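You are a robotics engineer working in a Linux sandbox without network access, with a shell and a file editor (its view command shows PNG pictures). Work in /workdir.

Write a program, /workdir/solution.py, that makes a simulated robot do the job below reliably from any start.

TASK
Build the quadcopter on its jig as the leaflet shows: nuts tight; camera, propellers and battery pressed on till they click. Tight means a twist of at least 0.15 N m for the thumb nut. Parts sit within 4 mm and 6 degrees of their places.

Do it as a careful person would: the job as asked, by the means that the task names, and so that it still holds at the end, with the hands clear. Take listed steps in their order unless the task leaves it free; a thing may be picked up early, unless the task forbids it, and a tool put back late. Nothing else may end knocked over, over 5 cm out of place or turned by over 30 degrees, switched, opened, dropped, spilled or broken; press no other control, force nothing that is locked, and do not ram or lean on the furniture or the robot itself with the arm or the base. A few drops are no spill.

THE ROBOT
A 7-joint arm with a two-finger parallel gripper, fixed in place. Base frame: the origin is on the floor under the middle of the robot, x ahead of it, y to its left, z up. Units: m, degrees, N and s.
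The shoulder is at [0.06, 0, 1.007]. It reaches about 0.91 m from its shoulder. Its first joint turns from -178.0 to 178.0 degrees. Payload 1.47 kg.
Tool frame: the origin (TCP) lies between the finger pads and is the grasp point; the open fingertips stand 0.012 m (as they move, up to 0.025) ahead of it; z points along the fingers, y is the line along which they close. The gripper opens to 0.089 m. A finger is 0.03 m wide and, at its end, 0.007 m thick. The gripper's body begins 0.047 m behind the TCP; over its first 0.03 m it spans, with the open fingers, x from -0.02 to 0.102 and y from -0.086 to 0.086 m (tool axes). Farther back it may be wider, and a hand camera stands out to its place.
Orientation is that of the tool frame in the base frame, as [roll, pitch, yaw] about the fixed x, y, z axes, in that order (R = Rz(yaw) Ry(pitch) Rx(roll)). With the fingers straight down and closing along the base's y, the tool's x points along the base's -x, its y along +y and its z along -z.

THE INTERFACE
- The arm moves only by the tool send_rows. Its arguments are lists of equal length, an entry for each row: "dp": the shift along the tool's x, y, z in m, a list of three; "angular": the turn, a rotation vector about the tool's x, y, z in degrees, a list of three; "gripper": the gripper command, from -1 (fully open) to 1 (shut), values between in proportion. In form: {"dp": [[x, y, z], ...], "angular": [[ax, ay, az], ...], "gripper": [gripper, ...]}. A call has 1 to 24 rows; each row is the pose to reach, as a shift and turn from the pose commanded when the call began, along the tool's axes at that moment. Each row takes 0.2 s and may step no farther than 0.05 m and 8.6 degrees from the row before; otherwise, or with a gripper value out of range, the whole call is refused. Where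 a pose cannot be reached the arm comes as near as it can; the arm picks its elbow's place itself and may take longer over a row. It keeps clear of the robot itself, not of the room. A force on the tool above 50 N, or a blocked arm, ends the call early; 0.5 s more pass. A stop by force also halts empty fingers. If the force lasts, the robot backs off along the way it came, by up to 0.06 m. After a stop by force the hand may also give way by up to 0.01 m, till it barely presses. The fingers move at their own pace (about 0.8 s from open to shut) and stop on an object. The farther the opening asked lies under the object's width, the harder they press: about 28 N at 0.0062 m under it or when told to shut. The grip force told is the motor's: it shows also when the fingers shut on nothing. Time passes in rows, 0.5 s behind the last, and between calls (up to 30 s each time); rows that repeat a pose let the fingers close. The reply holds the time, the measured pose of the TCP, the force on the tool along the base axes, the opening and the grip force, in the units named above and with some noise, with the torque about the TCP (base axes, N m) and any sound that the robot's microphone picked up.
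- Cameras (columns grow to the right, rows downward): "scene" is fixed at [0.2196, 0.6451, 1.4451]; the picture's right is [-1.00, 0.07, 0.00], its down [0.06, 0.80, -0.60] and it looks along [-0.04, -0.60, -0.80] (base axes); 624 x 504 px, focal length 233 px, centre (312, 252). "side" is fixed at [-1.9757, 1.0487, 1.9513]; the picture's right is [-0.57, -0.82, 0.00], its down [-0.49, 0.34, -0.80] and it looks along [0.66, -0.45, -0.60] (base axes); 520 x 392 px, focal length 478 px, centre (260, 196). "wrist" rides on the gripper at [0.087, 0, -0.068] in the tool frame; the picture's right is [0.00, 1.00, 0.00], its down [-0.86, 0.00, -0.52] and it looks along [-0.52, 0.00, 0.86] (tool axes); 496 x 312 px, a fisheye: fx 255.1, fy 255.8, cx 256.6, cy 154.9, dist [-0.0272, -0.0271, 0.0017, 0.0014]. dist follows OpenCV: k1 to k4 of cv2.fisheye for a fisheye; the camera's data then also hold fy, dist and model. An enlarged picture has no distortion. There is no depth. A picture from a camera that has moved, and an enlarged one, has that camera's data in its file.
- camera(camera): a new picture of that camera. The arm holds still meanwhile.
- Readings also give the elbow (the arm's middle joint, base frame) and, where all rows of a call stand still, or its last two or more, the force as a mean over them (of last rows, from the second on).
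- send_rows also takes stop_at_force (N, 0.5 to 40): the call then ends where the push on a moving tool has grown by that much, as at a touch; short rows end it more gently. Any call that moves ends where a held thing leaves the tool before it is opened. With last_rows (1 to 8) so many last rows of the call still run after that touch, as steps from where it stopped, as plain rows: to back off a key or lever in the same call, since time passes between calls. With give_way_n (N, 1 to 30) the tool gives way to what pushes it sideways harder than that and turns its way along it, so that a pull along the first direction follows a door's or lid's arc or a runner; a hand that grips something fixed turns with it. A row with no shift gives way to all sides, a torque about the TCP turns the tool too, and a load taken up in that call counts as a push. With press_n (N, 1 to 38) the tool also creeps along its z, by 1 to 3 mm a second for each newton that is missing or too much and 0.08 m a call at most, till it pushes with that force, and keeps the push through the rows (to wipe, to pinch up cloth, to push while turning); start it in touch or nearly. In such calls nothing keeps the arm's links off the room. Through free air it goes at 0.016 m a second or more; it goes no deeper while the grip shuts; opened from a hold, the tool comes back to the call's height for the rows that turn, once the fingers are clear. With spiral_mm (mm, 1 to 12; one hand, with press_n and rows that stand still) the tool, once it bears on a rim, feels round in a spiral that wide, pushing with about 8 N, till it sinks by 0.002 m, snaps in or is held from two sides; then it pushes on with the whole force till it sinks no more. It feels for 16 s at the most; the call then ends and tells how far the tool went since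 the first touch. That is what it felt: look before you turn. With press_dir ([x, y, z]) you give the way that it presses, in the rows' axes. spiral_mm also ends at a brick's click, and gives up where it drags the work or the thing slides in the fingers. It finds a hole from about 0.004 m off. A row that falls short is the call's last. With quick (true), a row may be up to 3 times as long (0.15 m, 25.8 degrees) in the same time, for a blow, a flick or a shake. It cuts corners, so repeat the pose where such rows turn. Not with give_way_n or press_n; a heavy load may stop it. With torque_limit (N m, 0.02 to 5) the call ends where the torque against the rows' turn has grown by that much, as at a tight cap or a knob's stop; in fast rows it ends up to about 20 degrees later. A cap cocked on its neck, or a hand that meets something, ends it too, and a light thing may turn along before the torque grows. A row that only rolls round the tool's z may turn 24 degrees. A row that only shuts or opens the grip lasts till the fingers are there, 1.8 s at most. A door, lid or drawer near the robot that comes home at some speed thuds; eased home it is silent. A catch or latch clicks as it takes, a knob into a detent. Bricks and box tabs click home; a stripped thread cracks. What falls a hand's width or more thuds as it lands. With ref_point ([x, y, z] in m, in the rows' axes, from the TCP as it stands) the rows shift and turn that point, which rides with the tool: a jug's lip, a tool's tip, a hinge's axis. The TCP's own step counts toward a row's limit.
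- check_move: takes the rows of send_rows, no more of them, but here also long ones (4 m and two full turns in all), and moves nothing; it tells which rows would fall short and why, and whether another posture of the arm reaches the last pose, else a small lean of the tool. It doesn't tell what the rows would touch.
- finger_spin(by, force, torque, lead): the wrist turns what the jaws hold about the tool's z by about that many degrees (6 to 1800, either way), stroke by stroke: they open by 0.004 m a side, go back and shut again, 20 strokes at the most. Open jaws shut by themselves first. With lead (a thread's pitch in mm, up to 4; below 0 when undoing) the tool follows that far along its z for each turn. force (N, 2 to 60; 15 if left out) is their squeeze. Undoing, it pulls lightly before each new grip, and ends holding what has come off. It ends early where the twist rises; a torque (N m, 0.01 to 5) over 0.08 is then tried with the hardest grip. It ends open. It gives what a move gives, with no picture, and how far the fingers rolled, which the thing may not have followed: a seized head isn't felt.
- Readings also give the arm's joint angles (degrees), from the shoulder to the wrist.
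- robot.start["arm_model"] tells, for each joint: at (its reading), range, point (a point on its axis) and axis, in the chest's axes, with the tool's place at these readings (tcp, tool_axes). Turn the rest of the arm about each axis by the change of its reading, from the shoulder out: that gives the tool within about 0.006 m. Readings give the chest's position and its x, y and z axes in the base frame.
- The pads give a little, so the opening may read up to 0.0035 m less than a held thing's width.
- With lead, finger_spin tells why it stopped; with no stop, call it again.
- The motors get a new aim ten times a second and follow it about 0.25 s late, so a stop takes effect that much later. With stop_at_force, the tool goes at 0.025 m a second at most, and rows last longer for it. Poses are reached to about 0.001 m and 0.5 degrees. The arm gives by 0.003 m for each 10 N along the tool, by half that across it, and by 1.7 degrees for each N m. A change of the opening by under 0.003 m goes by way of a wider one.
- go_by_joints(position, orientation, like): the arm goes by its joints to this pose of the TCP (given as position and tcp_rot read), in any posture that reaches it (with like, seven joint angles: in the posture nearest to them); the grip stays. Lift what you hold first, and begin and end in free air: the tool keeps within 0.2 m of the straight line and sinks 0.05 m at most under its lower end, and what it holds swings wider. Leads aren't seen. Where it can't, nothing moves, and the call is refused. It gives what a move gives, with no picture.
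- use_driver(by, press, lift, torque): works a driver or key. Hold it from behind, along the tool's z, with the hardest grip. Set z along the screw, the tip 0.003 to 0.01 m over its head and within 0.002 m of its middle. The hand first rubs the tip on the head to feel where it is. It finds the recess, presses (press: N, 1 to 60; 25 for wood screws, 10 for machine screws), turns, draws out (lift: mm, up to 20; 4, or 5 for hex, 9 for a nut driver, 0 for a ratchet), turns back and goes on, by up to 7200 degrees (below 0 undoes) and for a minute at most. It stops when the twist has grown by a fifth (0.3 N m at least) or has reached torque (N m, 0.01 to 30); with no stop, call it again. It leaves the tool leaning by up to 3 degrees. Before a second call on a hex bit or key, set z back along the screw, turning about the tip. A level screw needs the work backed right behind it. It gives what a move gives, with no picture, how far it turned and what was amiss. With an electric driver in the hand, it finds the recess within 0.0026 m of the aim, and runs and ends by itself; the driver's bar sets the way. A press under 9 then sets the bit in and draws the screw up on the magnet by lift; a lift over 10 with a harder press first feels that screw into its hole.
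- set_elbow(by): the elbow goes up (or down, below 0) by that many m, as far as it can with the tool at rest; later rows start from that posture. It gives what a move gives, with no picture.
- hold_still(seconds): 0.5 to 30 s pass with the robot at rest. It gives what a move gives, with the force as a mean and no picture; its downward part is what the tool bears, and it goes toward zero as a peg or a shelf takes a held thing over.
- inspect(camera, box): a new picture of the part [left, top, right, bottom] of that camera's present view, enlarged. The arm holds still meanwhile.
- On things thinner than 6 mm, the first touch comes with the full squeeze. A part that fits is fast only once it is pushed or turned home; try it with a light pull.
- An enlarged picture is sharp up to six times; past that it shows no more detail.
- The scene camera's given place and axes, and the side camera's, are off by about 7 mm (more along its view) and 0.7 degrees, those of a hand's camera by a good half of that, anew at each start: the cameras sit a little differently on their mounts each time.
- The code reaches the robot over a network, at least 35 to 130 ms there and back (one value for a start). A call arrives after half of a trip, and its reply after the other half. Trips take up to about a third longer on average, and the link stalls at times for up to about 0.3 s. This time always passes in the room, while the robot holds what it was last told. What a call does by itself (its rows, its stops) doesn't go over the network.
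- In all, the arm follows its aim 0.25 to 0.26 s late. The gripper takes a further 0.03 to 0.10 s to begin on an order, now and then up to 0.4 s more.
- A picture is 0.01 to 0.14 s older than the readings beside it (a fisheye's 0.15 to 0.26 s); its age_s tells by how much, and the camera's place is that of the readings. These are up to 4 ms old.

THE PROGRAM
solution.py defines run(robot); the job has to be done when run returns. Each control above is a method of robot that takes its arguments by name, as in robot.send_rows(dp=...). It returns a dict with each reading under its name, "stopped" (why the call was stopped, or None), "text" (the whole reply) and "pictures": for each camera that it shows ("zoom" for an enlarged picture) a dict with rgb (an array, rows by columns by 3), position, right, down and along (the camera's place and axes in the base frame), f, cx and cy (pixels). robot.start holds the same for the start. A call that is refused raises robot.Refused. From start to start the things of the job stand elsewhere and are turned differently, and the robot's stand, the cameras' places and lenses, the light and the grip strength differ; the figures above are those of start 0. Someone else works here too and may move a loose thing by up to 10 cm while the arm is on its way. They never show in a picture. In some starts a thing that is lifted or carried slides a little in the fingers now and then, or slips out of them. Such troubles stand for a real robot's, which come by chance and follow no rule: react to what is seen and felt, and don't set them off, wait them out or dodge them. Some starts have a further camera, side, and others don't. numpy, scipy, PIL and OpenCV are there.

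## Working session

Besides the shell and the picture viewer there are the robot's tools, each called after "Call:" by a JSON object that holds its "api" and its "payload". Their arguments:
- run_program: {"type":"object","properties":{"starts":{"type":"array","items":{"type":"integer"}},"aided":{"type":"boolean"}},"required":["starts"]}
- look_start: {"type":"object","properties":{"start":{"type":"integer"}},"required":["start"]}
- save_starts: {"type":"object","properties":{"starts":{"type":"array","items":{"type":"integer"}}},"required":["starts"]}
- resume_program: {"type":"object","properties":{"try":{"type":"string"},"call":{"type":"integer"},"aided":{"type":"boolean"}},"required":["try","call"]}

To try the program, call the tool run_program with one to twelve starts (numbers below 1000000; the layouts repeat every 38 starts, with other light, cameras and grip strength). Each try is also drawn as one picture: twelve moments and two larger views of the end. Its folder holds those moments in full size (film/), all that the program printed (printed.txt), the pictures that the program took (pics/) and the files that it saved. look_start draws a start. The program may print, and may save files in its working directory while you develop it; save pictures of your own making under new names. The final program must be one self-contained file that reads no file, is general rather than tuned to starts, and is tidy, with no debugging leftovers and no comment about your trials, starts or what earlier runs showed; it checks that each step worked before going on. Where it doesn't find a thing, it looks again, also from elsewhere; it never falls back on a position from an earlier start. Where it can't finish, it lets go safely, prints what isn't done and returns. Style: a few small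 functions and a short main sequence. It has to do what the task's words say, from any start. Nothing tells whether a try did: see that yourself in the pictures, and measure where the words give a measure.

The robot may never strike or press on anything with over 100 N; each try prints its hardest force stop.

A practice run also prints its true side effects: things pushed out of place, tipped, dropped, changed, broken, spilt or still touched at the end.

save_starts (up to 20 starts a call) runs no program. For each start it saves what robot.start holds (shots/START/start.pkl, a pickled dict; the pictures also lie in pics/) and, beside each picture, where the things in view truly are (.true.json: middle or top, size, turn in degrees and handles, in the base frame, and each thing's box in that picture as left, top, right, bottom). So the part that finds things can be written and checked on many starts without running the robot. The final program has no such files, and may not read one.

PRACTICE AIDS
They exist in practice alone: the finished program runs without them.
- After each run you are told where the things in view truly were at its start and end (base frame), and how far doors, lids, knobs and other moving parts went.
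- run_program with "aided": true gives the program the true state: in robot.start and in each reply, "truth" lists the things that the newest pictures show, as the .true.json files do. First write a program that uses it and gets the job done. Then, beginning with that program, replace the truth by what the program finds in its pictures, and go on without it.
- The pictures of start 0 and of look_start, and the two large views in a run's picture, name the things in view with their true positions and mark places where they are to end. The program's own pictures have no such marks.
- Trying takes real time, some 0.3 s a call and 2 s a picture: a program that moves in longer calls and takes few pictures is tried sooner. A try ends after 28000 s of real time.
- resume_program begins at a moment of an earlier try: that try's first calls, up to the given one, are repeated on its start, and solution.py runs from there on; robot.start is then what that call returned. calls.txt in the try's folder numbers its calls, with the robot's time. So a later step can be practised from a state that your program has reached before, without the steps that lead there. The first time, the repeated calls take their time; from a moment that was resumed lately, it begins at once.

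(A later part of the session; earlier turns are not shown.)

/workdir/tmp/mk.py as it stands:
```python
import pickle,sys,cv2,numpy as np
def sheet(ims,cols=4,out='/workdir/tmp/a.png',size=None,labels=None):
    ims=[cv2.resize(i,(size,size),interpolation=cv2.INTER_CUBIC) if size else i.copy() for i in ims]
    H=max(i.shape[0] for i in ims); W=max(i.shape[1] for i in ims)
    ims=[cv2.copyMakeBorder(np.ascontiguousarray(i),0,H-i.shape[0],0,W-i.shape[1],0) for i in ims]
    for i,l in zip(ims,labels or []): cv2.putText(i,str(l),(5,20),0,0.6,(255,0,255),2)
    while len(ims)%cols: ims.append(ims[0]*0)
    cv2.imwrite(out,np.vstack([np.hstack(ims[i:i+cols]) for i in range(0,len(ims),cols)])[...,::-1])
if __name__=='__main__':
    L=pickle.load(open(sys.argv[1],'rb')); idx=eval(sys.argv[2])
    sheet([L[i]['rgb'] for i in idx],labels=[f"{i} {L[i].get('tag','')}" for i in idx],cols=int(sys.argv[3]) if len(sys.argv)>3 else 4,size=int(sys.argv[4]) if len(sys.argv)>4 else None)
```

```bash
cd /workdir && grep -h "heard" runs/015_start*/out.txt | cut -c1-330; ls runs/015_start0 | grep -v '^[pv][0-9]'; for s in 2 3; do echo; tmp/lg 015_start$s 200 | grep -v 'found\|lost\|confirm True\| find ' | cut -c1-190; done
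```

```text
 339  589.8   . send_rows 8 {'stop_at_force': 4.0} z798.1 F [0.6, 0.6, -0.4] M [-0.06, -0.04, -0.02] o19.0 g28 stopped in row 8: the force on the tool changed by as much as was asked; the commanded pose now lies on the row's line, as far along as the tool got heard: snap | stopped in row 8: the force on the tool changed by as mu
 355  626.9   . send_rows 8 {'stop_at_force': 4.0} z795.5 F [0.7, 0.6, 0.8] M [-0.06, -0.04, 0.0] o18.8 g28 stopped in row 8: the force on the tool changed by as much as was asked; the commanded pose now lies on the row's line, as far along as the tool got heard: snap | stopped in row 8: the force on the tool changed by as much 
 359  634.3   . send_rows 2 {} z794.5 F [-0.2, 0.4, -0.1] M [-0.01, 0.0, -0.02] o26.5 g0  heard: pop
 409  710.8   . send_rows 19 {'stop_at_force': 4.0} z807.2 F [-0.2, 1.6, 1.1] M [-0.03, 0.03, 0.02] o11.1 g28  heard: snap
 542 1237.9   . send_rows 9 {'stop_at_force': 4.0} z808.7 F [-0.1, -0.9, -0.6] M [0.02, 0.04, -0.02] o13.0 g28 stopped in row 9: the force on the tool changed by as much as was asked; the commanded pose now lies on the row's line, as far along as the tool got heard: snap | stopped in row 9: the force on the tool changed by as mu
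calls.txt
film
film.png
out.txt
pics
printed.txt
solution.py
state00.pkl
state01.pkl
state02.pkl
state03.pkl
state04.pkl
state05.pkl
state06.pkl
state07.pkl
state08.pkl
state09.pkl
state10.pkl
state11.pkl
state12.pkl
state13.pkl
state14.pkl
stateC.pkl

  26   41.3 calibrated [ 2.23 -2.8  -4.11] [-0.   0.2  0.3] [463.18 328.77 748.16] [   0.    0. -135.]
  58   88.1 ==== CLEAR ['bottom plate fit0.90 at[-138.   90.   20.] t4 TRUE d[ 0.4 -0.5 -0.6] t3', 'thumb nut fit1.00 at[37. 40.  6.] t2 TRUE d[-0.3  0.4 -0.4] t0', 'red propeller fit1.00 at
  58   88.1 ==== STEP 0 bottom plate real 120 cpu 28 mem 337
  62  115.1 !! the fingers cannot get at the bottom plate
  66  126.1 !! the fingers cannot get at the bottom plate
  70  135.4 !! the fingers cannot get at the bottom plate
  74  144.2 pick thumb nut w24 m0.85 drop0.0 pitch0 roll0 tip[-4.8 -1.3  5.1] to [140.  76.  -8.]
  82  160.8    left 0.1
  86  165.5 held 38 0.58  | 0.58 d[0.  0.  0.1] r[-0.2  0.8 -0. ] | 0.58 d[-2.5 -0.   2.8] r[-0.2 -2.2 -0. ] TRUE d[-0.2  0.1  0.2] t1
  87  168.7    left 2.5
  94  178.4 pick red propeller w14 m0.62 drop0.0 pitch-6 roll-0 tip[-0.1  0.   3.2] to [  20. -212.   -3.]
 100  190.9    left 0.3
 104  198.0 held 42 0.82  | 0.82 d[ 0.1  0.2 -0. ] r[ 0.2 -0.3 -1.3] | 0.81 d[ 0.2  0.2 -0.1] r[-0.1 -0.2 -1.4] TRUE d[-0.4  0.1  0. ] t2
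 105  201.1    left 3.5
 112  211.1 pick yellow propeller w14 m-0.06 drop0.0 pitch-6 roll0 tip[4.7 0.  7.2] to [152. -68.  -8.]
 117  220.4    left 0.7
 122  231.3 held 46 0.77  | 0.77 d[0.1 0.1 0.2] r[-0.2 -0.1 -0. ] | 0.74 d[-0.9 -0.   1.6] r[ 0.8 -1.3  0.1] TRUE d[0.2 0.4 1. ] t2
 123  234.4    left 2.9
 130  244.7 pick bottom plate w58 m1.20 drop0.0 pitch0 roll0 tip[11.   0.  -2.6] to [-0. -0.  9.]
 136  259.0    left -0.3
 140  265.7 held 50 0.74  | 0.74 d[-0.7  0.1 -0.1] r[-0.4  0.  -0.1] | 0.76 d[-1.2  0.2  0.1] r[-0.5  0.  -0.1] TRUE d[-0.1 -0.1 -0.3] t1
 145  271.0    left 2.2
 145  271.0 inserted [-0.33  0.25  0.74] [-0.2  0.   0.3]
 152  279.8 check 0.84 [0.23 0.13 0.36] [-0.1 -0.1  0.1] 52
 152  279.8 BUILT bottom plate [0.25 0.2  0.09] [-0.  -0.   0.2] TRUE d[-0.4  0.4 -0.3] t0
 152  279.8 ==== STEP 1 yellow motor arm real 351 cpu 47 mem 399
 158  288.9 pick yellow motor arm w14 m1.05 drop0.0 pitch0 roll0 tip[-33.    0.    2.1] to [-66. -76.  13.]
 163  297.1    left 0.2
 167  302.6 held 56 0.76  | 0.76 d[ 0.3  0.  -0.2] r[-0.1 -0.2 -0. ] | 0.74 d[ 0.9  0.1 -0.7] r[-0.5 -0.   0.1] TRUE d[0.1 0.4 0.4] t1
 172  308.0    left 1.6
 172  308.0 inserted [ 0.25 -0.37  0.08] [-0.1  0.1 -0.1]
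 179  316.8 check 0.80 [ 0.44 -0.2   0.07] [ 0.3  0.  -0.1] 58
 179  316.8 BUILT yellow motor arm [ 0.41 -0.27  0.02] [ 0.   0.  -0.2] TRUE d[ 0.2 -0.2  0.2] t0
 179  316.8 ==== STEP 2 red motor arm real 396 cpu 49 mem 399
 183  322.6 pick red motor arm w24 m0.91 drop0.0 pitch0 roll0 tip[0. 0. 7.] to [-66.  76.  13.]
 188  330.7    left 0.3
 193  341.8 held 62 0.71  | 0.71 d[ 0.   0.1 -0.2] r[ 0.1 -0.4 -0. ] | 0.70 d[ 0.4  0.1 -0.6] r[ 0.4 -0.7  0.1] TRUE d[-0.1 -0.4  0.5] t0
 198  346.8    left 5.7
 199  364.2 inserted [ 0.55  1.55 -0.85] [-0.2  0.3 -0.7]
 206  373.7 check 0.79 [-0.82  1.2   0.56] [0.  0.  0.7] 64
 206  373.7 BUILT red motor arm [-0.79  1.24  0.11] [ 0.  -0.   0.7] TRUE d[ 0.3 -0.1  0.1] t0
 206  373.7 ==== STEP 3 red motor arm real 471 cpu 51 mem 399
 210  381.8 pick red motor arm w24 m0.93 drop0.0 pitch0 roll0 tip[0.  0.  7.5] to [ 67. -75.  13.]
 215  391.2    left -0.4
 219  396.7 held 68 0.67  | 0.67 d[ 0.4 -0.  -0. ] r[ 0.5 -0.2 -0.5] | 0.69 d[ 0.6  0.1 -0.1] r[ 0.2  0.3 -0.7] TRUE d[-0.3 -0.2  0.4] t1
 224  402.1    left 2.5
 224  402.1 inserted [-0.3  -0.36  0.99] [ 0.   0.3 -0. ]
 231  411.8 check 0.81 [0.31 0.25 0.59] [ 0.  -0.2  0.3] 70
 231  411.8 BUILT red motor arm [0.38 0.21 0.13] [-0.  -0.   0.3] TRUE d[-0.4  0.4  0.1] t0
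 231  411.8 ==== STEP 4 yellow motor arm real 512 cpu 53 mem 399
 235  418.4 pick yellow motor arm w14 m1.26 drop0.0 pitch0 roll0 tip[-33.   0.   0.] to [66. 76. 13.]
 240  426.7    left 0.3
 244  432.6 held 74 0.75  | 0.75 d[-0.   0.1 -0.2] r[-0.   0.1  0. ] | 0.76 d[ 0.1  0.1 -0.4] r[-0.   0.2  0. ] TRUE d[-0.3  0.5 -0.2] t0
 249  438.1    left 2.0
 249  438.1 inserted [-0.52  0.95  0.53] [-0.1 -0.1  0.3]
 256  446.6 check 0.81 [-0.72  1.16  0.17] [-0.3  0.1  0.2] 76
 256  446.6 BUILT yellow motor arm [-0.69  1.26  0.05] [-0.   0.   0.2] TRUE d[0.3 0.1 0.2] t0
 256  446.6 ==== STEP 5 clamp plate real 552 cpu 55 mem 399
 260  452.1 pick clamp plate w34 m0.61 drop0.0 pitch0 roll0 tip[15.2  0.   4. ] to [ 0.  0. 19.]
 265  461.4    left 0.1
 270  471.5 held 80 0.81  | 0.81 d[0.7 0.1 0.2] r[-0.2 -0.3  0.4] | 0.80 d[0.8 0.1 0.1] r[-0.2 -0.2  0.4] TRUE d[-0.1 -0.1  0.5] t1
 275  477.7    left 29.1
 276  496.5 inserted [ 1.14  0.81 -1.56] [-0.4  0.  -1. ]
 283  505.6 check 0.76 [1.01 1.08 1.34] [ 3.6  0.1 -0.2] 82
 283  505.6 BUILT clamp plate [1.1  1.07 0.03] [-0.   0.  -0.2] TRUE d[-0.2  0.   0.3] t0
 283  505.6 ==== STEP 6 speed controller real 640 cpu 57 mem 399
 287  512.3 pick speed controller w41 m1.24 drop1.0 pitch0 roll0 tip[ 0.  0. -1.] to [-1. -1. 22.]
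 293  527.5    left 0.1
 298  537.1 held 86 0.83  | 0.83 d[0.2 0.1 0.1] r[-0.2 -0.1  0. ] | 0.84 d[ 0.4  0.1 -0.2] r[-0.3  0.1 -0. ] TRUE d[ 0.1  0.4 -0.1] t1
 303  543.7    left 0.4
 303  543.7 inserted [0.12 0.21 1.37] [ 0.1  0.1 -0.1]
 310  552.4 check 0.90 [-0.23  0.25  0.09] [-0.   0.1  0.2] 88
 310  552.4 BUILT speed controller [-0.21  0.21  0.02] [ 0.  -0.   0.2] TRUE d[-0.3 -0.4  0.1] t0
 310  552.4 ==== STEP 7 flight controller real 689 cpu 59 mem 399
 314  559.2 pick flight controller w41 m1.30 drop1.0 pitch0 roll0 tip[ 0.  0. -1.] to [-1. -1. 30.]
 320  573.4    left 0.9
 325  583.2 held 92 0.83  | 0.83 d[ 0.1  0.1 -0.1] r[-0.2 -0.4  0. ] | 0.83 d[ 0.3  0.1 -0.2] r[-0.3 -0.3  0.1] TRUE d[-0.4  0.2  0.2] t0
 330  588.9    left 0.5
 330  588.9 inserted [-0.88  0.32  1.52] [ 0.3  0.2 -0. ]
 337  598.0 check 0.89 [-0.66  0.3  -0.4 ] [-0.1  0.1  0.2] 94
 337  598.0 BUILT flight controller [-0.61  0.43 -0.1 ] [-0.  -0.   0.2] TRUE d[-0.4  0.2  0.3] t0
 337  598.0 ==== STEP 8 camera real 736 cpu 61 mem 399
 341  604.6 pick camera w19 m1.34 drop0.0 pitch0 roll0 tip[0. 0. 9.] to [68.  0. 13.]
 346  615.2    left -0.0
 350  621.0 held 98 0.39  | 0.39 d[-0.  -0.1 -0. ] r[-0.1 -0.3  0. ] | 0.35 d[ 1.6 -0.  -1.4] r[ 0.5 -0.1  0.3] 
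 355  626.9    left 2.6
 355  626.9 inserted [-0.38  0.19  1.07] [ 0.2 -0.1  0.2]
 358  632.2 !! the camera did not click
 365  641.7 check 0.68 [-0.96  0.73  0.89] [ 0.7 -0.1  0. ] 100
 365  641.7 BUILT camera [-0.59  0.13  0.  ] [-0.   0.   0.4] 
 365  641.7 ==== STEP 9 sleeve real 802 cpu 63 mem 399
 369  648.5 pick sleeve w12 m1.33 drop0.0 pitch0 roll0 tip[0. 0. 1.] to [-44.   0.  22.]
 374  657.6    left 0.3
 378  664.0 held 104 0.67  | 0.57 d[-0.5  0.  -0.5] r[ 0.1  1.1 -0. ] | 0.67 d[-2.5 -0.   1.3] r[-0.1  1.7 -0. ] TRUE d[1.2 2.  2.2] t1
 383  668.9    left 36.3
 384  673.4 inserted [-0.16  1.18 -2.22] [ 0.2 -0.1 -0.2]
 391  682.3 check 0.88 [ 0.52 -0.85  0.25] [ 0.1  0.8 -0.2] 106
 391  682.3 BUILT sleeve [ 0.5  -0.52 -0.  ] [-0.   0.  -0.1] TRUE d[-0.2  0.6  0.3] t0
 391  682.3 ==== STEP 10 sleeve real 871 cpu 65 mem 399
 395  687.9 pick sleeve w12 m0.94 drop10.1 pitch0 roll0 tip[0. 0. 1.] to [44.  0. 22.]
 400  696.5    left 0.7
 404  703.0 held 110 0.62  | 0.62 d[0.3 0.  0.2] r[ 0.2 -0.5 -0. ] | 0.70 d[-1.3  0.   1.8] r[ 0.1  0.8 -0. ] TRUE d[0.4 0.  0.8] t0
 409  710.8    left 0.6
 409  710.8 inserted [ 0.58  0.16 10.72] [ 0.  -0.  -0.1]
 416  719.5 check 0.77 [-0.27 -0.47 -0.1 ] [0.5 0.5 0.2] 112
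 416  719.5 BUILT sleeve [-0.06 -0.69 -0.05] [-0.   0.   0.1] TRUE d[0.  0.1 0.4] t0
 416  719.5 ==== STEP 11 top plate real 912 cpu 66 mem 399
 420  726.2 pick top plate w42 m1.20 drop0.0 pitch0 roll0 tip[ 0.  0. -4.] to [ 0.  0. 46.]
 425  733.8    left 0.5
 429  739.7 held 116 0.88  | 0.88 d[0.4 0.1 0.1] r[0.2 0.2 0.1] | 0.88 d[0.4 0.1 0. ] r[0.3 0.3 0.1] TRUE d[ 0.1 -0.4 -0.2] t1
 434  746.4    left 3.0
 435  754.8 inserted [-0.48  0.52  0.59] [ 0.1 -0.6 -0. ]
 442  763.2 check 0.96 [-0.38  0.71 -0.09] [-0.2  0.1 -0. ] 118
 442  763.2 BUILT top plate [-0.38  0.74 -0.02] [-0.  0.  0.] TRUE d[-0.3  0.3 -0.2] t0
 442  763.2 ==== STEP 12 thumb nut real 992 cpu 68 mem 399
 446  769.8 pick thumb nut w24 m0.79 drop0.0 pitch12 roll0 tip[-0.7  0.   5.2] to [200. 340.  -8.]
 451  780.2    left 0.9
 456  793.0 held 122 0.78  | 0.78 d[-0.1  0.1 -0.1] r[ 0.  -0.1 -0. ] | 0.79 d[ 0.4  0.1 -0.6] r[ 0.2  0.2 -0. ] 
 457  796.1    left 2.2
 464  806.3 pick thumb nut w24 m1.20 drop0.0 pitch0 roll0 tip[0.  0.  5.1] to [-44.   0.  49.]
 471  824.2    left 0.3
 476  832.9 held 126 0.64  | 0.64 d[-0.2 -0.1 -0.1] r[-0.  -0.4  0. ] | 0.64 d[-1.8 -0.   1.4] r[-0.7 -1.3 -0. ] 
 481  838.7    left 5.5
 481  838.7 inserted [0.21 0.48 3.96] [ 0.1 -0.4  0.4]
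 491 1034.8 check 0.63 [-0.46 -0.43 -1.08] [-0.4  0.7 -0.9] 128
 491 1034.8 BUILT thumb nut [-0.2  -0.47 -0.  ] [-0.   0.  -0.2] 
 491 1034.8 ==== STEP 13 thumb nut real 1515 cpu 71 mem 399
 495 1041.0 pick thumb nut w24 m1.20 drop0.0 pitch0 roll0 tip[0.  0.  5.1] to [44.  0. 49.]
 500 1050.3    left -0.8
 504 1055.2 held 132 0.59  | 0.59 d[-0.1  0.1 -0.1] r[-0.   0.4 -0. ] | 0.63 d[-1.6  0.1  1.3] r[ 0.3 -0.3 -0. ] TRUE d[ 0.5 -0.2  0.8] t2
 509 1060.5    left 7.1
 509 1060.5 inserted [-0.28 -0.1   5.57] [ 0.1 -0.2  0.1]
 523 1205.7 !! the thumb nut is not in its seat
 523 1205.7 check 0.40 [ 0.98 -0.11  3.89] [-0.2 -0.1  0.3] 134
 523 1205.7 BUILT thumb nut [ 0.14 -0.07  0.  ] [-0.  0. -0.] TRUE d[0.8 0.6 5.7] t4
 523 1205.7 ==== STEP 14 yellow propeller real 2114 cpu 73 mem 399
 527 1210.7 pick yellow propeller w14 m1.23 drop0.0 pitch0 roll0 tip[0.  0.  0.2] to [-66. -76.  33.]
 533 1224.3    left 0.3
 537 1232.0 held 138 0.81  | 0.81 d[-0.1 -0.   0.1] r[-0.2 -0.3  0.3] | 0.78 d[-0.5 -0.   0.6] r[ 0.2 -0.6  0.3] TRUE d[-0.5  0.1  0.4] t1
 542 1237.9    left 3.7
 542 1237.9 inserted [-0.28 -0.31  2.23] [0.1 0.  0.3]
 545 1243.2 !! the yellow propeller did not click
 545 1243.2 Traceback (most recent call last):
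  File "solution.py", line 1792, in run
    try: resumed(restore(robot)) if STATE else _run(robot)
                                               ~~~~^^^^^^^
  File "solution.py", line 1695, in run
    job.do(step)
    ~~~~~~^^^^^^
  File "solution.py", line 1732, in g
    b=before(s,*a,**k) if before else None; r=f(s,*a,**k)
                                              ~^^^^^^^^^^
  File "solution.py", line 1683, in do
    self.fit(step)
    ~~~~~~~~^^^^^^
  File "solution.py", line 1666, in fit
    self.hands.click()
    ~~~~~~~~~~~~~~~~^^
  File "solution.py", line 1581, in click
    print(f"the {self.thing.kind.name} did not click")
    ~~~~~^^^^^^^^^^^^^^^^^^^^^^^^^^^^^^^^^^^^^^^^^^^^^
  File "solution.py", line 1706, in print
    if D.n>D.limit: raise KeyboardInterrupt
                    ^^^^^^^^^^^^^^^^^^^^^^^
KeyboardInterrupt

 545 1243.2 END real 2201 cpu 75

  27   42.5 calibrated [-1.63 -4.44 -6.54] [-0.1 -0.   0.2] [392.48 328.74 748.45] [   0.     0.  -134.9]
  63   93.0 ==== CLEAR ['bottom plate fit0.93 at[-66. 134.  30.] t16 TRUE d[-0.5  0.3 -2.1] t18', 'camera fit0.95 at[-25. -37.  11.] t4 '] missing []
  63   93.0 ==== STEP 0 bottom plate real 124 cpu 24 mem 345
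  67  117.0 !! the fingers cannot get at the bottom plate
  71  128.0 !! the fingers cannot get at the bottom plate
  75  139.0 !! the fingers cannot get at the bottom plate
  79  149.5 pick camera w19 m0.94 drop0.0 pitch0 roll0 tip[ 0.   0.  13.7] to [-135.   12.   -8.]
  85  162.7    left -0.1
  90  171.5 held 39 0.49  | 0.49 d[ 0.   0.  -0.1] r[-0.1 -0.3  0. ] | 0.49 d[ 1.4  0.  -1.2] r[-0.4  2.1 -0.1] 
  91  174.4    left 3.6
  98  183.8 pick bottom plate w5 m0.69 drop0.0 pitch0 roll0 tip[44.  0. 20.] to [ 0. -0. 10.]
 103  192.6    left 0.0
 108  201.9 held 43 0.89  | 0.59 d[ 0.  -0.1 -0.1] r[-0.3 -0.1  0.7] | 0.89 d[-1.   0.2  0.2] r[0.3 0.4 2.6] TRUE d[ 0.4  0.2 -0.5] t0
 113  207.2    left 2.5
 113  207.2 inserted [-0.46  0.36  1.27] [-0.1  0.4 -0. ]
 120  216.8 check 0.87 [-0.01  0.35  0.71] [-0.  0. -0.] 45
 120  216.8 BUILT bottom plate [0.05 0.46 0.11] [ 0. -0.  0.] TRUE d[ 0.   0.4 -0.6] t0
 120  216.8 ==== STEP 1 yellow motor arm real 278 cpu 40 mem 407
 124  223.0 pick yellow motor arm w14 m0.99 drop0.0 pitch-6 roll-0 tip[-33.2   0.    1.5] to [-66. -75.  13.]
 129  234.3    left -1.1
 133  240.8 held 49 0.72  | 0.72 d[0.1 0.1 0.2] r[ 0.4 -0.7 -0.1] | 0.70 d[-0.1  0.1  0.4] r[ 0.5 -1.  -0.1] TRUE d[ 0.1  0.2 -0. ] t1
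 138  246.1    left 2.6
 138  246.1 inserted [ 0.68 -0.71  1.15] [ 0.3 -0.2 -0.2]
 145  255.1 check 0.80 [ 0.5  -2.35 -0.19] [ 0.1  0.2 -1.4] 51
 145  255.1 BUILT yellow motor arm [ 0.52 -2.3  -0.02] [-0.   0.  -1.4] TRUE d[ 0.3 -0.3 -0.1] t0
 145  255.1 ==== STEP 2 red motor arm real 326 cpu 43 mem 407
 149  260.6 pick red motor arm w14 m1.05 drop0.0 pitch0 roll0 tip[-33.    0.    2.1] to [-66.  76.  13.]
 154  270.4    left -1.1
 158  277.7 held 55 0.71  | 0.71 d[ 0.1 -0.  -0.2] r[-0.5 -0.6 -0. ] | 0.74 d[ 0.3  0.1 -0.4] r[-1.  -0.4 -0.1] TRUE d[-0.2 -0.6  0.2] t1
 163  282.3    left 6.5
 164  290.2 inserted [-0.67 -0.35  1.15] [ 2.1  0.  -0.1]
 171  298.3 check 0.74 [-0.75 -0.51  0.25] [ 0.3 -0.5 -0.3] 57
 171  298.3 BUILT red motor arm [-0.84 -0.56 -0.  ] [ 0.  -0.  -0.2] TRUE d[-0.2  0.2 -0.1] t0
 171  298.3 ==== STEP 3 red motor arm real 383 cpu 45 mem 407
 175  304.8 pick red motor arm w14 m1.16 drop0.0 pitch0 roll0 tip[-33.    0.    1.1] to [ 66. -75.  13.]
 180  314.5    left -0.4
 184  319.8 held 61 0.77  | 0.77 d[-0.4  0.1 -0.4] r[-0.1  0.5 -0. ] | 0.76 d[-0.3  0.1 -0.4] r[-0.1  0.5 -0. ] TRUE d[-0.7  0.3 -0.3] t0
 189  325.2    left 1.6
 189  325.2 inserted [ 0.55 -0.19  0.15] [-0.1 -0.1  0.1]
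 196  335.3 check 0.80 [1.17 0.02 0.07] [-0.   0.2  0.1] 63
 196  335.3 BUILT red motor arm [1.18 0.03 0.01] [-0.   0.   0.2] TRUE d[-0.3  0.2 -0.1] t0
 196  335.3 ==== STEP 4 yellow motor arm real 425 cpu 46 mem 407
 200  341.6 pick yellow motor arm w24 m0.38 drop0.0 pitch-20 roll0 tip[-0.5 -2.   8.9] to [66. 76. 13.]
 205  352.7    left -0.1
 209  360.2 held 67 0.69  | 0.69 d[-0.1  0.  -0. ] r[ 0.2  0.1 -0.2] | 0.71 d[-0.3  0.   0.2] r[-0.   0.  -0.4] TRUE d[ 0.2 -0.  -0.8] t1
 214  365.0    left 6.7
 215  382.1 inserted [ 0.58 -0.21 -0.21] [-0.  -0.3  1.3]
 222  390.9 check 0.39 [ 0.38  1.23 -2.01] [0.4 1.1 1.4] 69
 222  390.9 BUILT yellow motor arm [ 0.26  0.71 -0.01] [-0.   0.   0.8] TRUE d[ 1.6 -4.8  3. ] t4
 222  390.9 ==== STEP 5 clamp plate real 503 cpu 48 mem 407
 226  399.3 pick clamp plate w34 m0.64 drop0.0 pitch0 roll0 tip[ 0.  15.2  5.8] to [ 0.  0. 19.]
 228  403.9 confirm False 72 [-0.  0.  0.] [-0.  0. -0.]
 228  403.9 !! the clamp plate has moved
 236  415.6 pick clamp plate w44 m0.65 drop0.0 pitch0 roll0 tip[0.  0.  0.3] to [ 0.  0. 19.]
 241  424.4    left -0.1
 245  431.1 held 78 0.76  | 0.76 d[ 0.1  0.  -0. ] r[-0.   0.1  0.1] | 0.76 d[ 0.1  0.  -0. ] r[-0.   0.1  0.1] TRUE d[ 0.  -0.  -0.7] t0
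 250  437.5    left 30.0
 251  442.6 !! the clamp plate slipped out of the fingers
 285  489.1 pick clamp plate w44 m0.98 drop1.7 pitch0 roll0 tip[ 0.   0.  -1.7] to [ 0.  0. 19.]
 290  499.2    left -0.4
 294  503.9 held 97 0.89  | 0.38 d[0.4 0.1 0.3] r[ 0.3  0.7 -0.2] | 0.89 d[0.5 2.1 2.3] r[ 5.2 -0.6  0.2] TRUE d[-0.2 -0.2 -0.2] t6
 299  510.1    left 26.5
 302  518.9 held 98 0.83  | 0.83 d[0.1 0.1 0. ] r[-0.5  0.5 -0. ] | 0.82 d[0.1 0.1 0.1] r[-0.6  0.6 -0. ] TRUE d[-0.1  0.2 -0.3] t1
 308  528.5    left 4.5
 311  548.9 held 99 0.82  | 0.82 d[0.  0.2 0.2] r[-0.5 -0.9  0.5] | 0.83 d[-0.   0.2  0.3] r[-0.6 -0.9  0.5] TRUE d[-0.6  0.2 -0.3] t4
 316  553.5    left 43.7
 319  560.1 held 100 0.85  | 0.85 d[-0.1  0.1  0.3] r[-0.2 -1.3  0.1] | 0.84 d[-0.2  0.1  0.5] r[-0.3 -1.4  0.1] TRUE d[-0.2 -0.2 -0.6] t2
 324  564.5    left 43.2
 327  574.8 held 101 0.84  | 0.84 d[0.  0.  0.3] r[-0.3 -0.5 -0. ] | 0.84 d[-0.1  0.   0.4] r[-0.4 -0.6 -0.1] TRUE d[ 0.3 -0.1 -0.9] t2
 327  574.8 !! the clamp plate does not go into its seat
 327  574.8 Traceback (most recent call last):
  File "solution.py", line 1683, in do
    self.fit(step)
    ~~~~~~~~^^^^^^
  File "solution.py", line 1664, in fit
    self.hands.insert(grip.goal, step)
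    ~~~~~~~~~~~~~~~~~^^^^^^^^^^^^^^^^^
  File "solution.py", line 1732, in g
    b=before(s,*a,**k) if before else None; r=f(s,*a,**k)
                                              ~^^^^^^^^^^
  File "solution.py", line 1573, in insert
    raise Trouble(f"the {step.kind.name} does not go into its seat")
<run_path>.Trouble: the clamp plate does not go into its seat

During handling of the above exception, another exception occurred:

Traceback (most recent call last):
  File "solution.py", line 1792, in run
    try: resumed(restore(robot)) if STATE else _run(robot)
                                               ~~~~^^^^^^^
  File "solution.py", line 1695, in run
    job.do(step)
    ~~~~~~^^^^^^
  File "solution.py", line 1732, in g
    b=before(s,*a,**k) if before else None; r=f(s,*a,**k)
                                              ~^^^^^^^^^^
  File "solution.py", line 1685, in do
    print(trouble)
    ~~~~~^^^^^^^^^
  File "solution.py", line 1706, in print
    if D.n>D.limit: raise KeyboardInterrupt
                    ^^^^^^^^^^^^^^^^^^^^^^^
KeyboardInterrupt

 327  574.8 END real 753 cpu 60
```

```bash
cd /workdir && awk '$1>=354 && $1<=361 || $1>=481 && $1<=487 || $1>=509 && $1<=519 || $1>=541 && $1<=545' runs/015_start2/out.txt | grep ' \. ' | sed 's/the commanded pose now lies.*got//; s/.press_dir.: \[[^]]*\]//' | cut -c1-330; echo; awk '$1>=245 && $1<=252 || $1>=294 && $1<=327' runs/015_start3/out.txt | grep ' \. ' | grep -v ' {} '| sed 's/the commanded pose now lies.*got//; s/.press_dir.: \[[^]]*\]//' | cut -c1-400; awk '$1>=465 && $1<=472' runs/015_start0/out.txt | cut -c1-250
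```

```text
 354  624.5   . send_rows 1 {} z804.0 F [0.2, -0.7, 0.5] M [0.04, -0.01, -0.02] o18.8 g28  
 355  626.9   . send_rows 8 {'stop_at_force': 4.0} z795.5 F [0.7, 0.6, 0.8] M [-0.06, -0.04, 0.0] o18.8 g28 stopped in row 8: the force on the tool changed by as much as was asked; 
 356  628.6   . send_rows 6 {'press_n': 15, } z795.3 F [-6.1, -3.1, 13.3] M [-0.1, 0.07, -0.05] o18.8 g28  
 357  630.4   . send_rows 6 {'press_n': 25, } z795.1 F [-9.2, -4.8, 24.4] M [-0.14, 0.2, -0.02] o18.8 g28  
 358  632.2   . send_rows 6 {'press_n': 35, } z793.7 F [-13.1, -9.4, 36.7] M [-0.22, 0.28, -0.03] o18.8 g28  
 359  634.3   . send_rows 2 {} z794.5 F [-0.2, 0.4, -0.1] M [-0.01, 0.0, -0.02] o26.5 g0  heard: pop
 360  635.4   . send_rows 3 {} z792.3 F [0.0, 0.4, -0.1] M [0.02, 0.02, -0.03] o26.5 g0  
 361  636.4   . send_rows 2 {} z810.1 F [0.2, 0.2, 0.2] M [0.0, 0.0, -0.04] o26.5 g0  
 481  838.7   . send_rows 9 {'stop_at_force': 4.0} z830.9 F [0.5, 1.2, 0.1] M [0.11, 0.02, 0.0] o23.8 g28 stopped in row 8: the force on the tool changed by as much as was asked; 
 482  900.2   . finger_sp 0 {'by': 1080, 'force': 20, 'torque': 0.22, 'lead': 0.8} z829.3 F [0.5, 0.0, -0.4] M [-0.03, 0.03, -0.03] o35.9 g0  fingers rolled: 1050.0 | strokes: 7
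 483  959.4   . finger_sp 0 {'by': 1080, 'force': 20, 'torque': 0.22, 'lead': 0.8} z828.3 F [0.3, -0.3, -0.8] M [-0.01, 0.02, -0.01] o37.0 g0  fingers rolled: 900.0 | strokes: 6
 484 1025.6   . finger_sp 0 {'by': 1080, 'force': 20, 'torque': 0.22, 'lead': 0.8} z828.4 F [0.6, 0.3, -0.6] M [0.04, 0.05, -0.02] o36.3 g0 the twist at the wrist rose to the torque asked for fingers rolled: 562.0 | strokes: 7 | stopped: the twist at the wrist rose to the torque asked for
 485 1026.8   . send_rows 2 {} z828.4 F [0.1, 0.5, -0.6] M [0.02, -0.02, -0.07] o44.6 g0  
 486 1027.9   . send_rows 3 {} z842.3 F [-0.4, 0.6, 0.8] M [-0.01, 0.01, -0.02] o44.6 g0  
 487 1028.9   . send_rows 2 {} z861.4 F [0.2, -0.3, -0.1] M [-0.03, 0.01, 0.02] o44.6 g0  
 509 1060.5   . send_rows 9 {'stop_at_force': 4.0} z831.4 F [0.4, 1.3, -1.2] M [0.02, 0.06, -0.01] o23.4 g28 stopped in row 7: the force on the tool changed by as much as was asked; 
 510 1122.6   . finger_sp 0 {'by': 1080, 'force': 20, 'torque': 0.22, 'lead': 0.8} z836.2 F [-0.1, -0.3, 0.6] M [-0.01, -0.01, -0.01] o35.6 g0  fingers rolled: 1060.0 | strokes: 7
 511 1182.1   . finger_sp 0 {'by': 1080, 'force': 20, 'torque': 0.22, 'lead': 0.8} z838.4 F [-0.2, -0.7, 0.5] M [-0.01, -0.01, 0.0] o35.6 g0  fingers rolled: 900.0 | strokes: 6
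 512 1184.5   . finger_sp 0 {'by': 1080, 'force': 20, 'torque': 0.22, 'lead': 0.8} z840.1 F [-1.4, -0.6, 1.7] M [0.01, 0.0, -0.05] o0.0 g20 the jaws are shut, and hold nothing fingers rolled: 0.0 | strokes: 0 | stopped: the jaws are shut, and hold nothing
 513 1186.4   . send_rows 2 {} z840.3 F [0.3, -0.7, 4.2] M [-0.04, 0.06, -0.03] o8.0 g0  
 514 1188.3   . send_rows 3 {} z853.4 F [0.2, 0.2, -0.8] M [-0.03, 0.02, 0.02] o8.0 g0  
 515 1189.3   . send_rows 2 {} z871.9 F [0.2, 0.4, -0.2] M [0.0, 0.0, -0.02] o8.0 g0  
 516 1192.1   . send_rows 7 {} z891.4 F [0.2, 0.0, 1.4] M [0.01, 0.0, 0.04] o88.5 g0  
 517 1193.0   . set_elbow 0 {'by': 0.3} z891.5 F [0.0, 0.1, -0.1] M [0.03, 0.0, 0.0] o88.5 g0  out of reach, approached as far as the arm can: row 1
 518 1194.3   . send_rows 3 {} z892.4 F [-0.8, -0.3, -0.1] M [-0.01, 0.0, -0.03] o88.5 g0  
 541 1235.5   . send_rows 1 {} z818.3 F [0.1, 0.1, 0.9] M [-0.01, 0.02, -0.02] o13.0 g28  
 542 1237.9   . send_rows 9 {'stop_at_force': 4.0} z808.7 F [-0.1, -0.9, -0.6] M [0.02, 0.04, -0.02] o13.0 g28 stopped in row 9: the force on the tool changed by as much as was asked; 
 543 1239.7   . send_rows 6 {'press_n': 15, } z808.7 F [-4.4, -5.8, 15.3] M [-0.13, 0.15, 0.01] o13.0 g28  
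 544 1241.5   . send_rows 6 {'press_n': 25, } z807.3 F [-7.0, -9.1, 24.8] M [-0.18, 0.3, 0.06] o13.0 g28  
 545 1243.2   . send_rows 6 {'press_n': 35, } z807.2 F [-10.6, -13.1, 35.3] M [-0.36, 0.47, 0.08] o13.0 g28  

 250  437.5   . send_rows 22 {'stop_at_force': 4.0} z819.6 F [-1.8, -0.1, 0.4] M [0.02, -0.01, 0.03] o43.7 g25 stopped in row 12: the force on the tool changed by as much as was asked; 
 251  442.6   . send_rows 2 {'press_n': 10, 'spiral_mm': 2.5, } z804.4 F [-1.2, 1.0, 0.4] M [-0.05, 0.07, 0.04] o33.3 g26 stopped in row 2: it sank and bears again, or is held from two sides; the commanded pose is now the measured one the tool went since the first touch: [-0.0012, -0.0004, -0.0144] | stopped in row 2: it sank and bears again, or is held from two sides; the commanded pose is now th
 299  510.1   . send_rows 22 {'stop_at_force': 4.0} z819.7 F [-0.5, -0.9, 0.9] M [-0.03, 0.02, -0.02] o40.2 g26 stopped in row 11: the force on the tool changed by as much as was asked; 
 300  515.8   . send_rows 2 {'press_n': 10, 'spiral_mm': 2.5, } z797.1 F [-1.6, -0.6, 0.8] M [-0.04, 0.03, 0.07] o40.2 g26 stopped in row 2: it sank and bears again, or is held from two sides; the commanded pose is now the measured one the tool went since the first touch: [0.0004, -0.0001, -0.0217] | stopped in row 2: it sank and bears again, or is held from two sides; the commanded pose is now th
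 307  527.3   . send_rows 22 {'stop_at_force': 4.0} z799.1 F [0.1, 1.4, 0.0] M [0.0, 0.0, -0.04] o40.2 g26  
 308  528.5   . send_rows 4 {'stop_at_force': 4.0} z797.8 F [-0.2, 1.0, 0.5] M [-0.02, 0.02, -0.03] o40.2 g25 stopped in row 4: the force on the tool changed by as much as was asked; 
 309  545.7   . send_rows 2 {'press_n': 10, 'spiral_mm': 3.5, } z795.4 F [-4.4, 5.4, 7.0] M [-0.03, 0.1, -0.22] o39.6 g26  the tool went since the first touch: [-0.0008, 0.0, -0.002]
 316  553.5   . send_rows 22 {'stop_at_force': 4.0} z837.2 F [-0.1, -0.6, 1.1] M [-0.02, 0.03, 0.01] o39.6 g26 stopped in row 4: the force on the tool changed by as much as was asked; 
 317  558.3   . send_rows 2 {'press_n': 10, 'spiral_mm': 4.5, } z824.9 F [-0.2, -0.4, 0.2] M [0.02, -0.04, -0.03] o39.6 g26 stopped in row 2: it sank and bears again, or is held from two sides; the commanded pose is now the measured one the tool went since the first touch: [-0.0018, -0.0027, -0.0119] | stopped in row 2: it sank and bears again, or is held from two sides; the commanded pose is now 
 324  564.5   . send_rows 22 {'stop_at_force': 4.0} z837.0 F [-0.1, -0.6, 0.7] M [-0.02, 0.03, 0.01] o39.6 g25 stopped in row 2: the force on the tool changed by as much as was asked; 
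 325  572.8   . send_rows 2 {'press_n': 10, 'spiral_mm': 5.5, } z819.9 F [0.2, -0.7, -1.4] M [-0.04, 0.0, -0.01] o39.6 g26 stopped in row 2: it sank and bears again, or is held from two sides; the commanded pose is now the measured one the tool went since the first touch: [-0.0013, 0.0007, -0.0171] | stopped in row 2: it sank and bears again, or is held from two sides; the commanded pose is now th
 465  941.9 confirm True 120 [ 0.13 -0.07 -0.04] [-0.3 -0.6 -0.3]
 466  943.2   . send_rows 3 {'stop_at_force': 5} z792.4 F [-0.2, -0.4, -0.4] M [-0.01, -0.01, -0.02] o31.3 g0  
 467  944.4   . send_rows 3 {'stop_at_force': 5} z783.1 F [0.1, -0.2, -0.9] M [0.0, -0.01, 0.01] o31.3 g0  
 468  946.7   . send_rows 9 {'stop_at_force': 4.0} z768.8 F [0.0, 0.9, 0.0] M [0.0, 0.02, 0.03] o31.3 g0  
 468  946.7    left -0.7
 469  948.1   . send_rows 2 {} z770.2 F [0.1, -0.6, 1.1] M [0.03, 0.01, 0.01] o23.8 g28  
 470  949.5   . send_rows 4 {} z782.4 F [-0.3, 0.6, -0.5] M [-0.02, -0.01, 0.01] o23.8 g28  
 471  951.4   . send_rows 7 {} z790.2 F [-0.1, 0.3, 0.5] M [0.02, -0.04, -0.01] o0.0 g22  
 471  951.4 !! the thumb nut slipped out of the fingers
 472  955.8   . send_rows 19 {} z977.4 F [-0.6, 0.1, 0.3] M [-0.01, 0.0, -0.02] o88.7 g0  
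```

```bash
cd /workdir/tmp && python - <<'EOF'
import cv2
from mk import sheet
L=[(0,31),(0,35),(0,87),(0,91),(0,93),(0,103),(0,115),(0,117),(0,139),(0,143),(2,100),(2,128),(2,134),(2,138),(3,69),(3,78)]
sheet([cv2.imread(f'/workdir/runs/015_start{s}/v{i:03d}.jpg')[...,::-1] for s,i in L],4)
EOF
```

```text
(no output)
```

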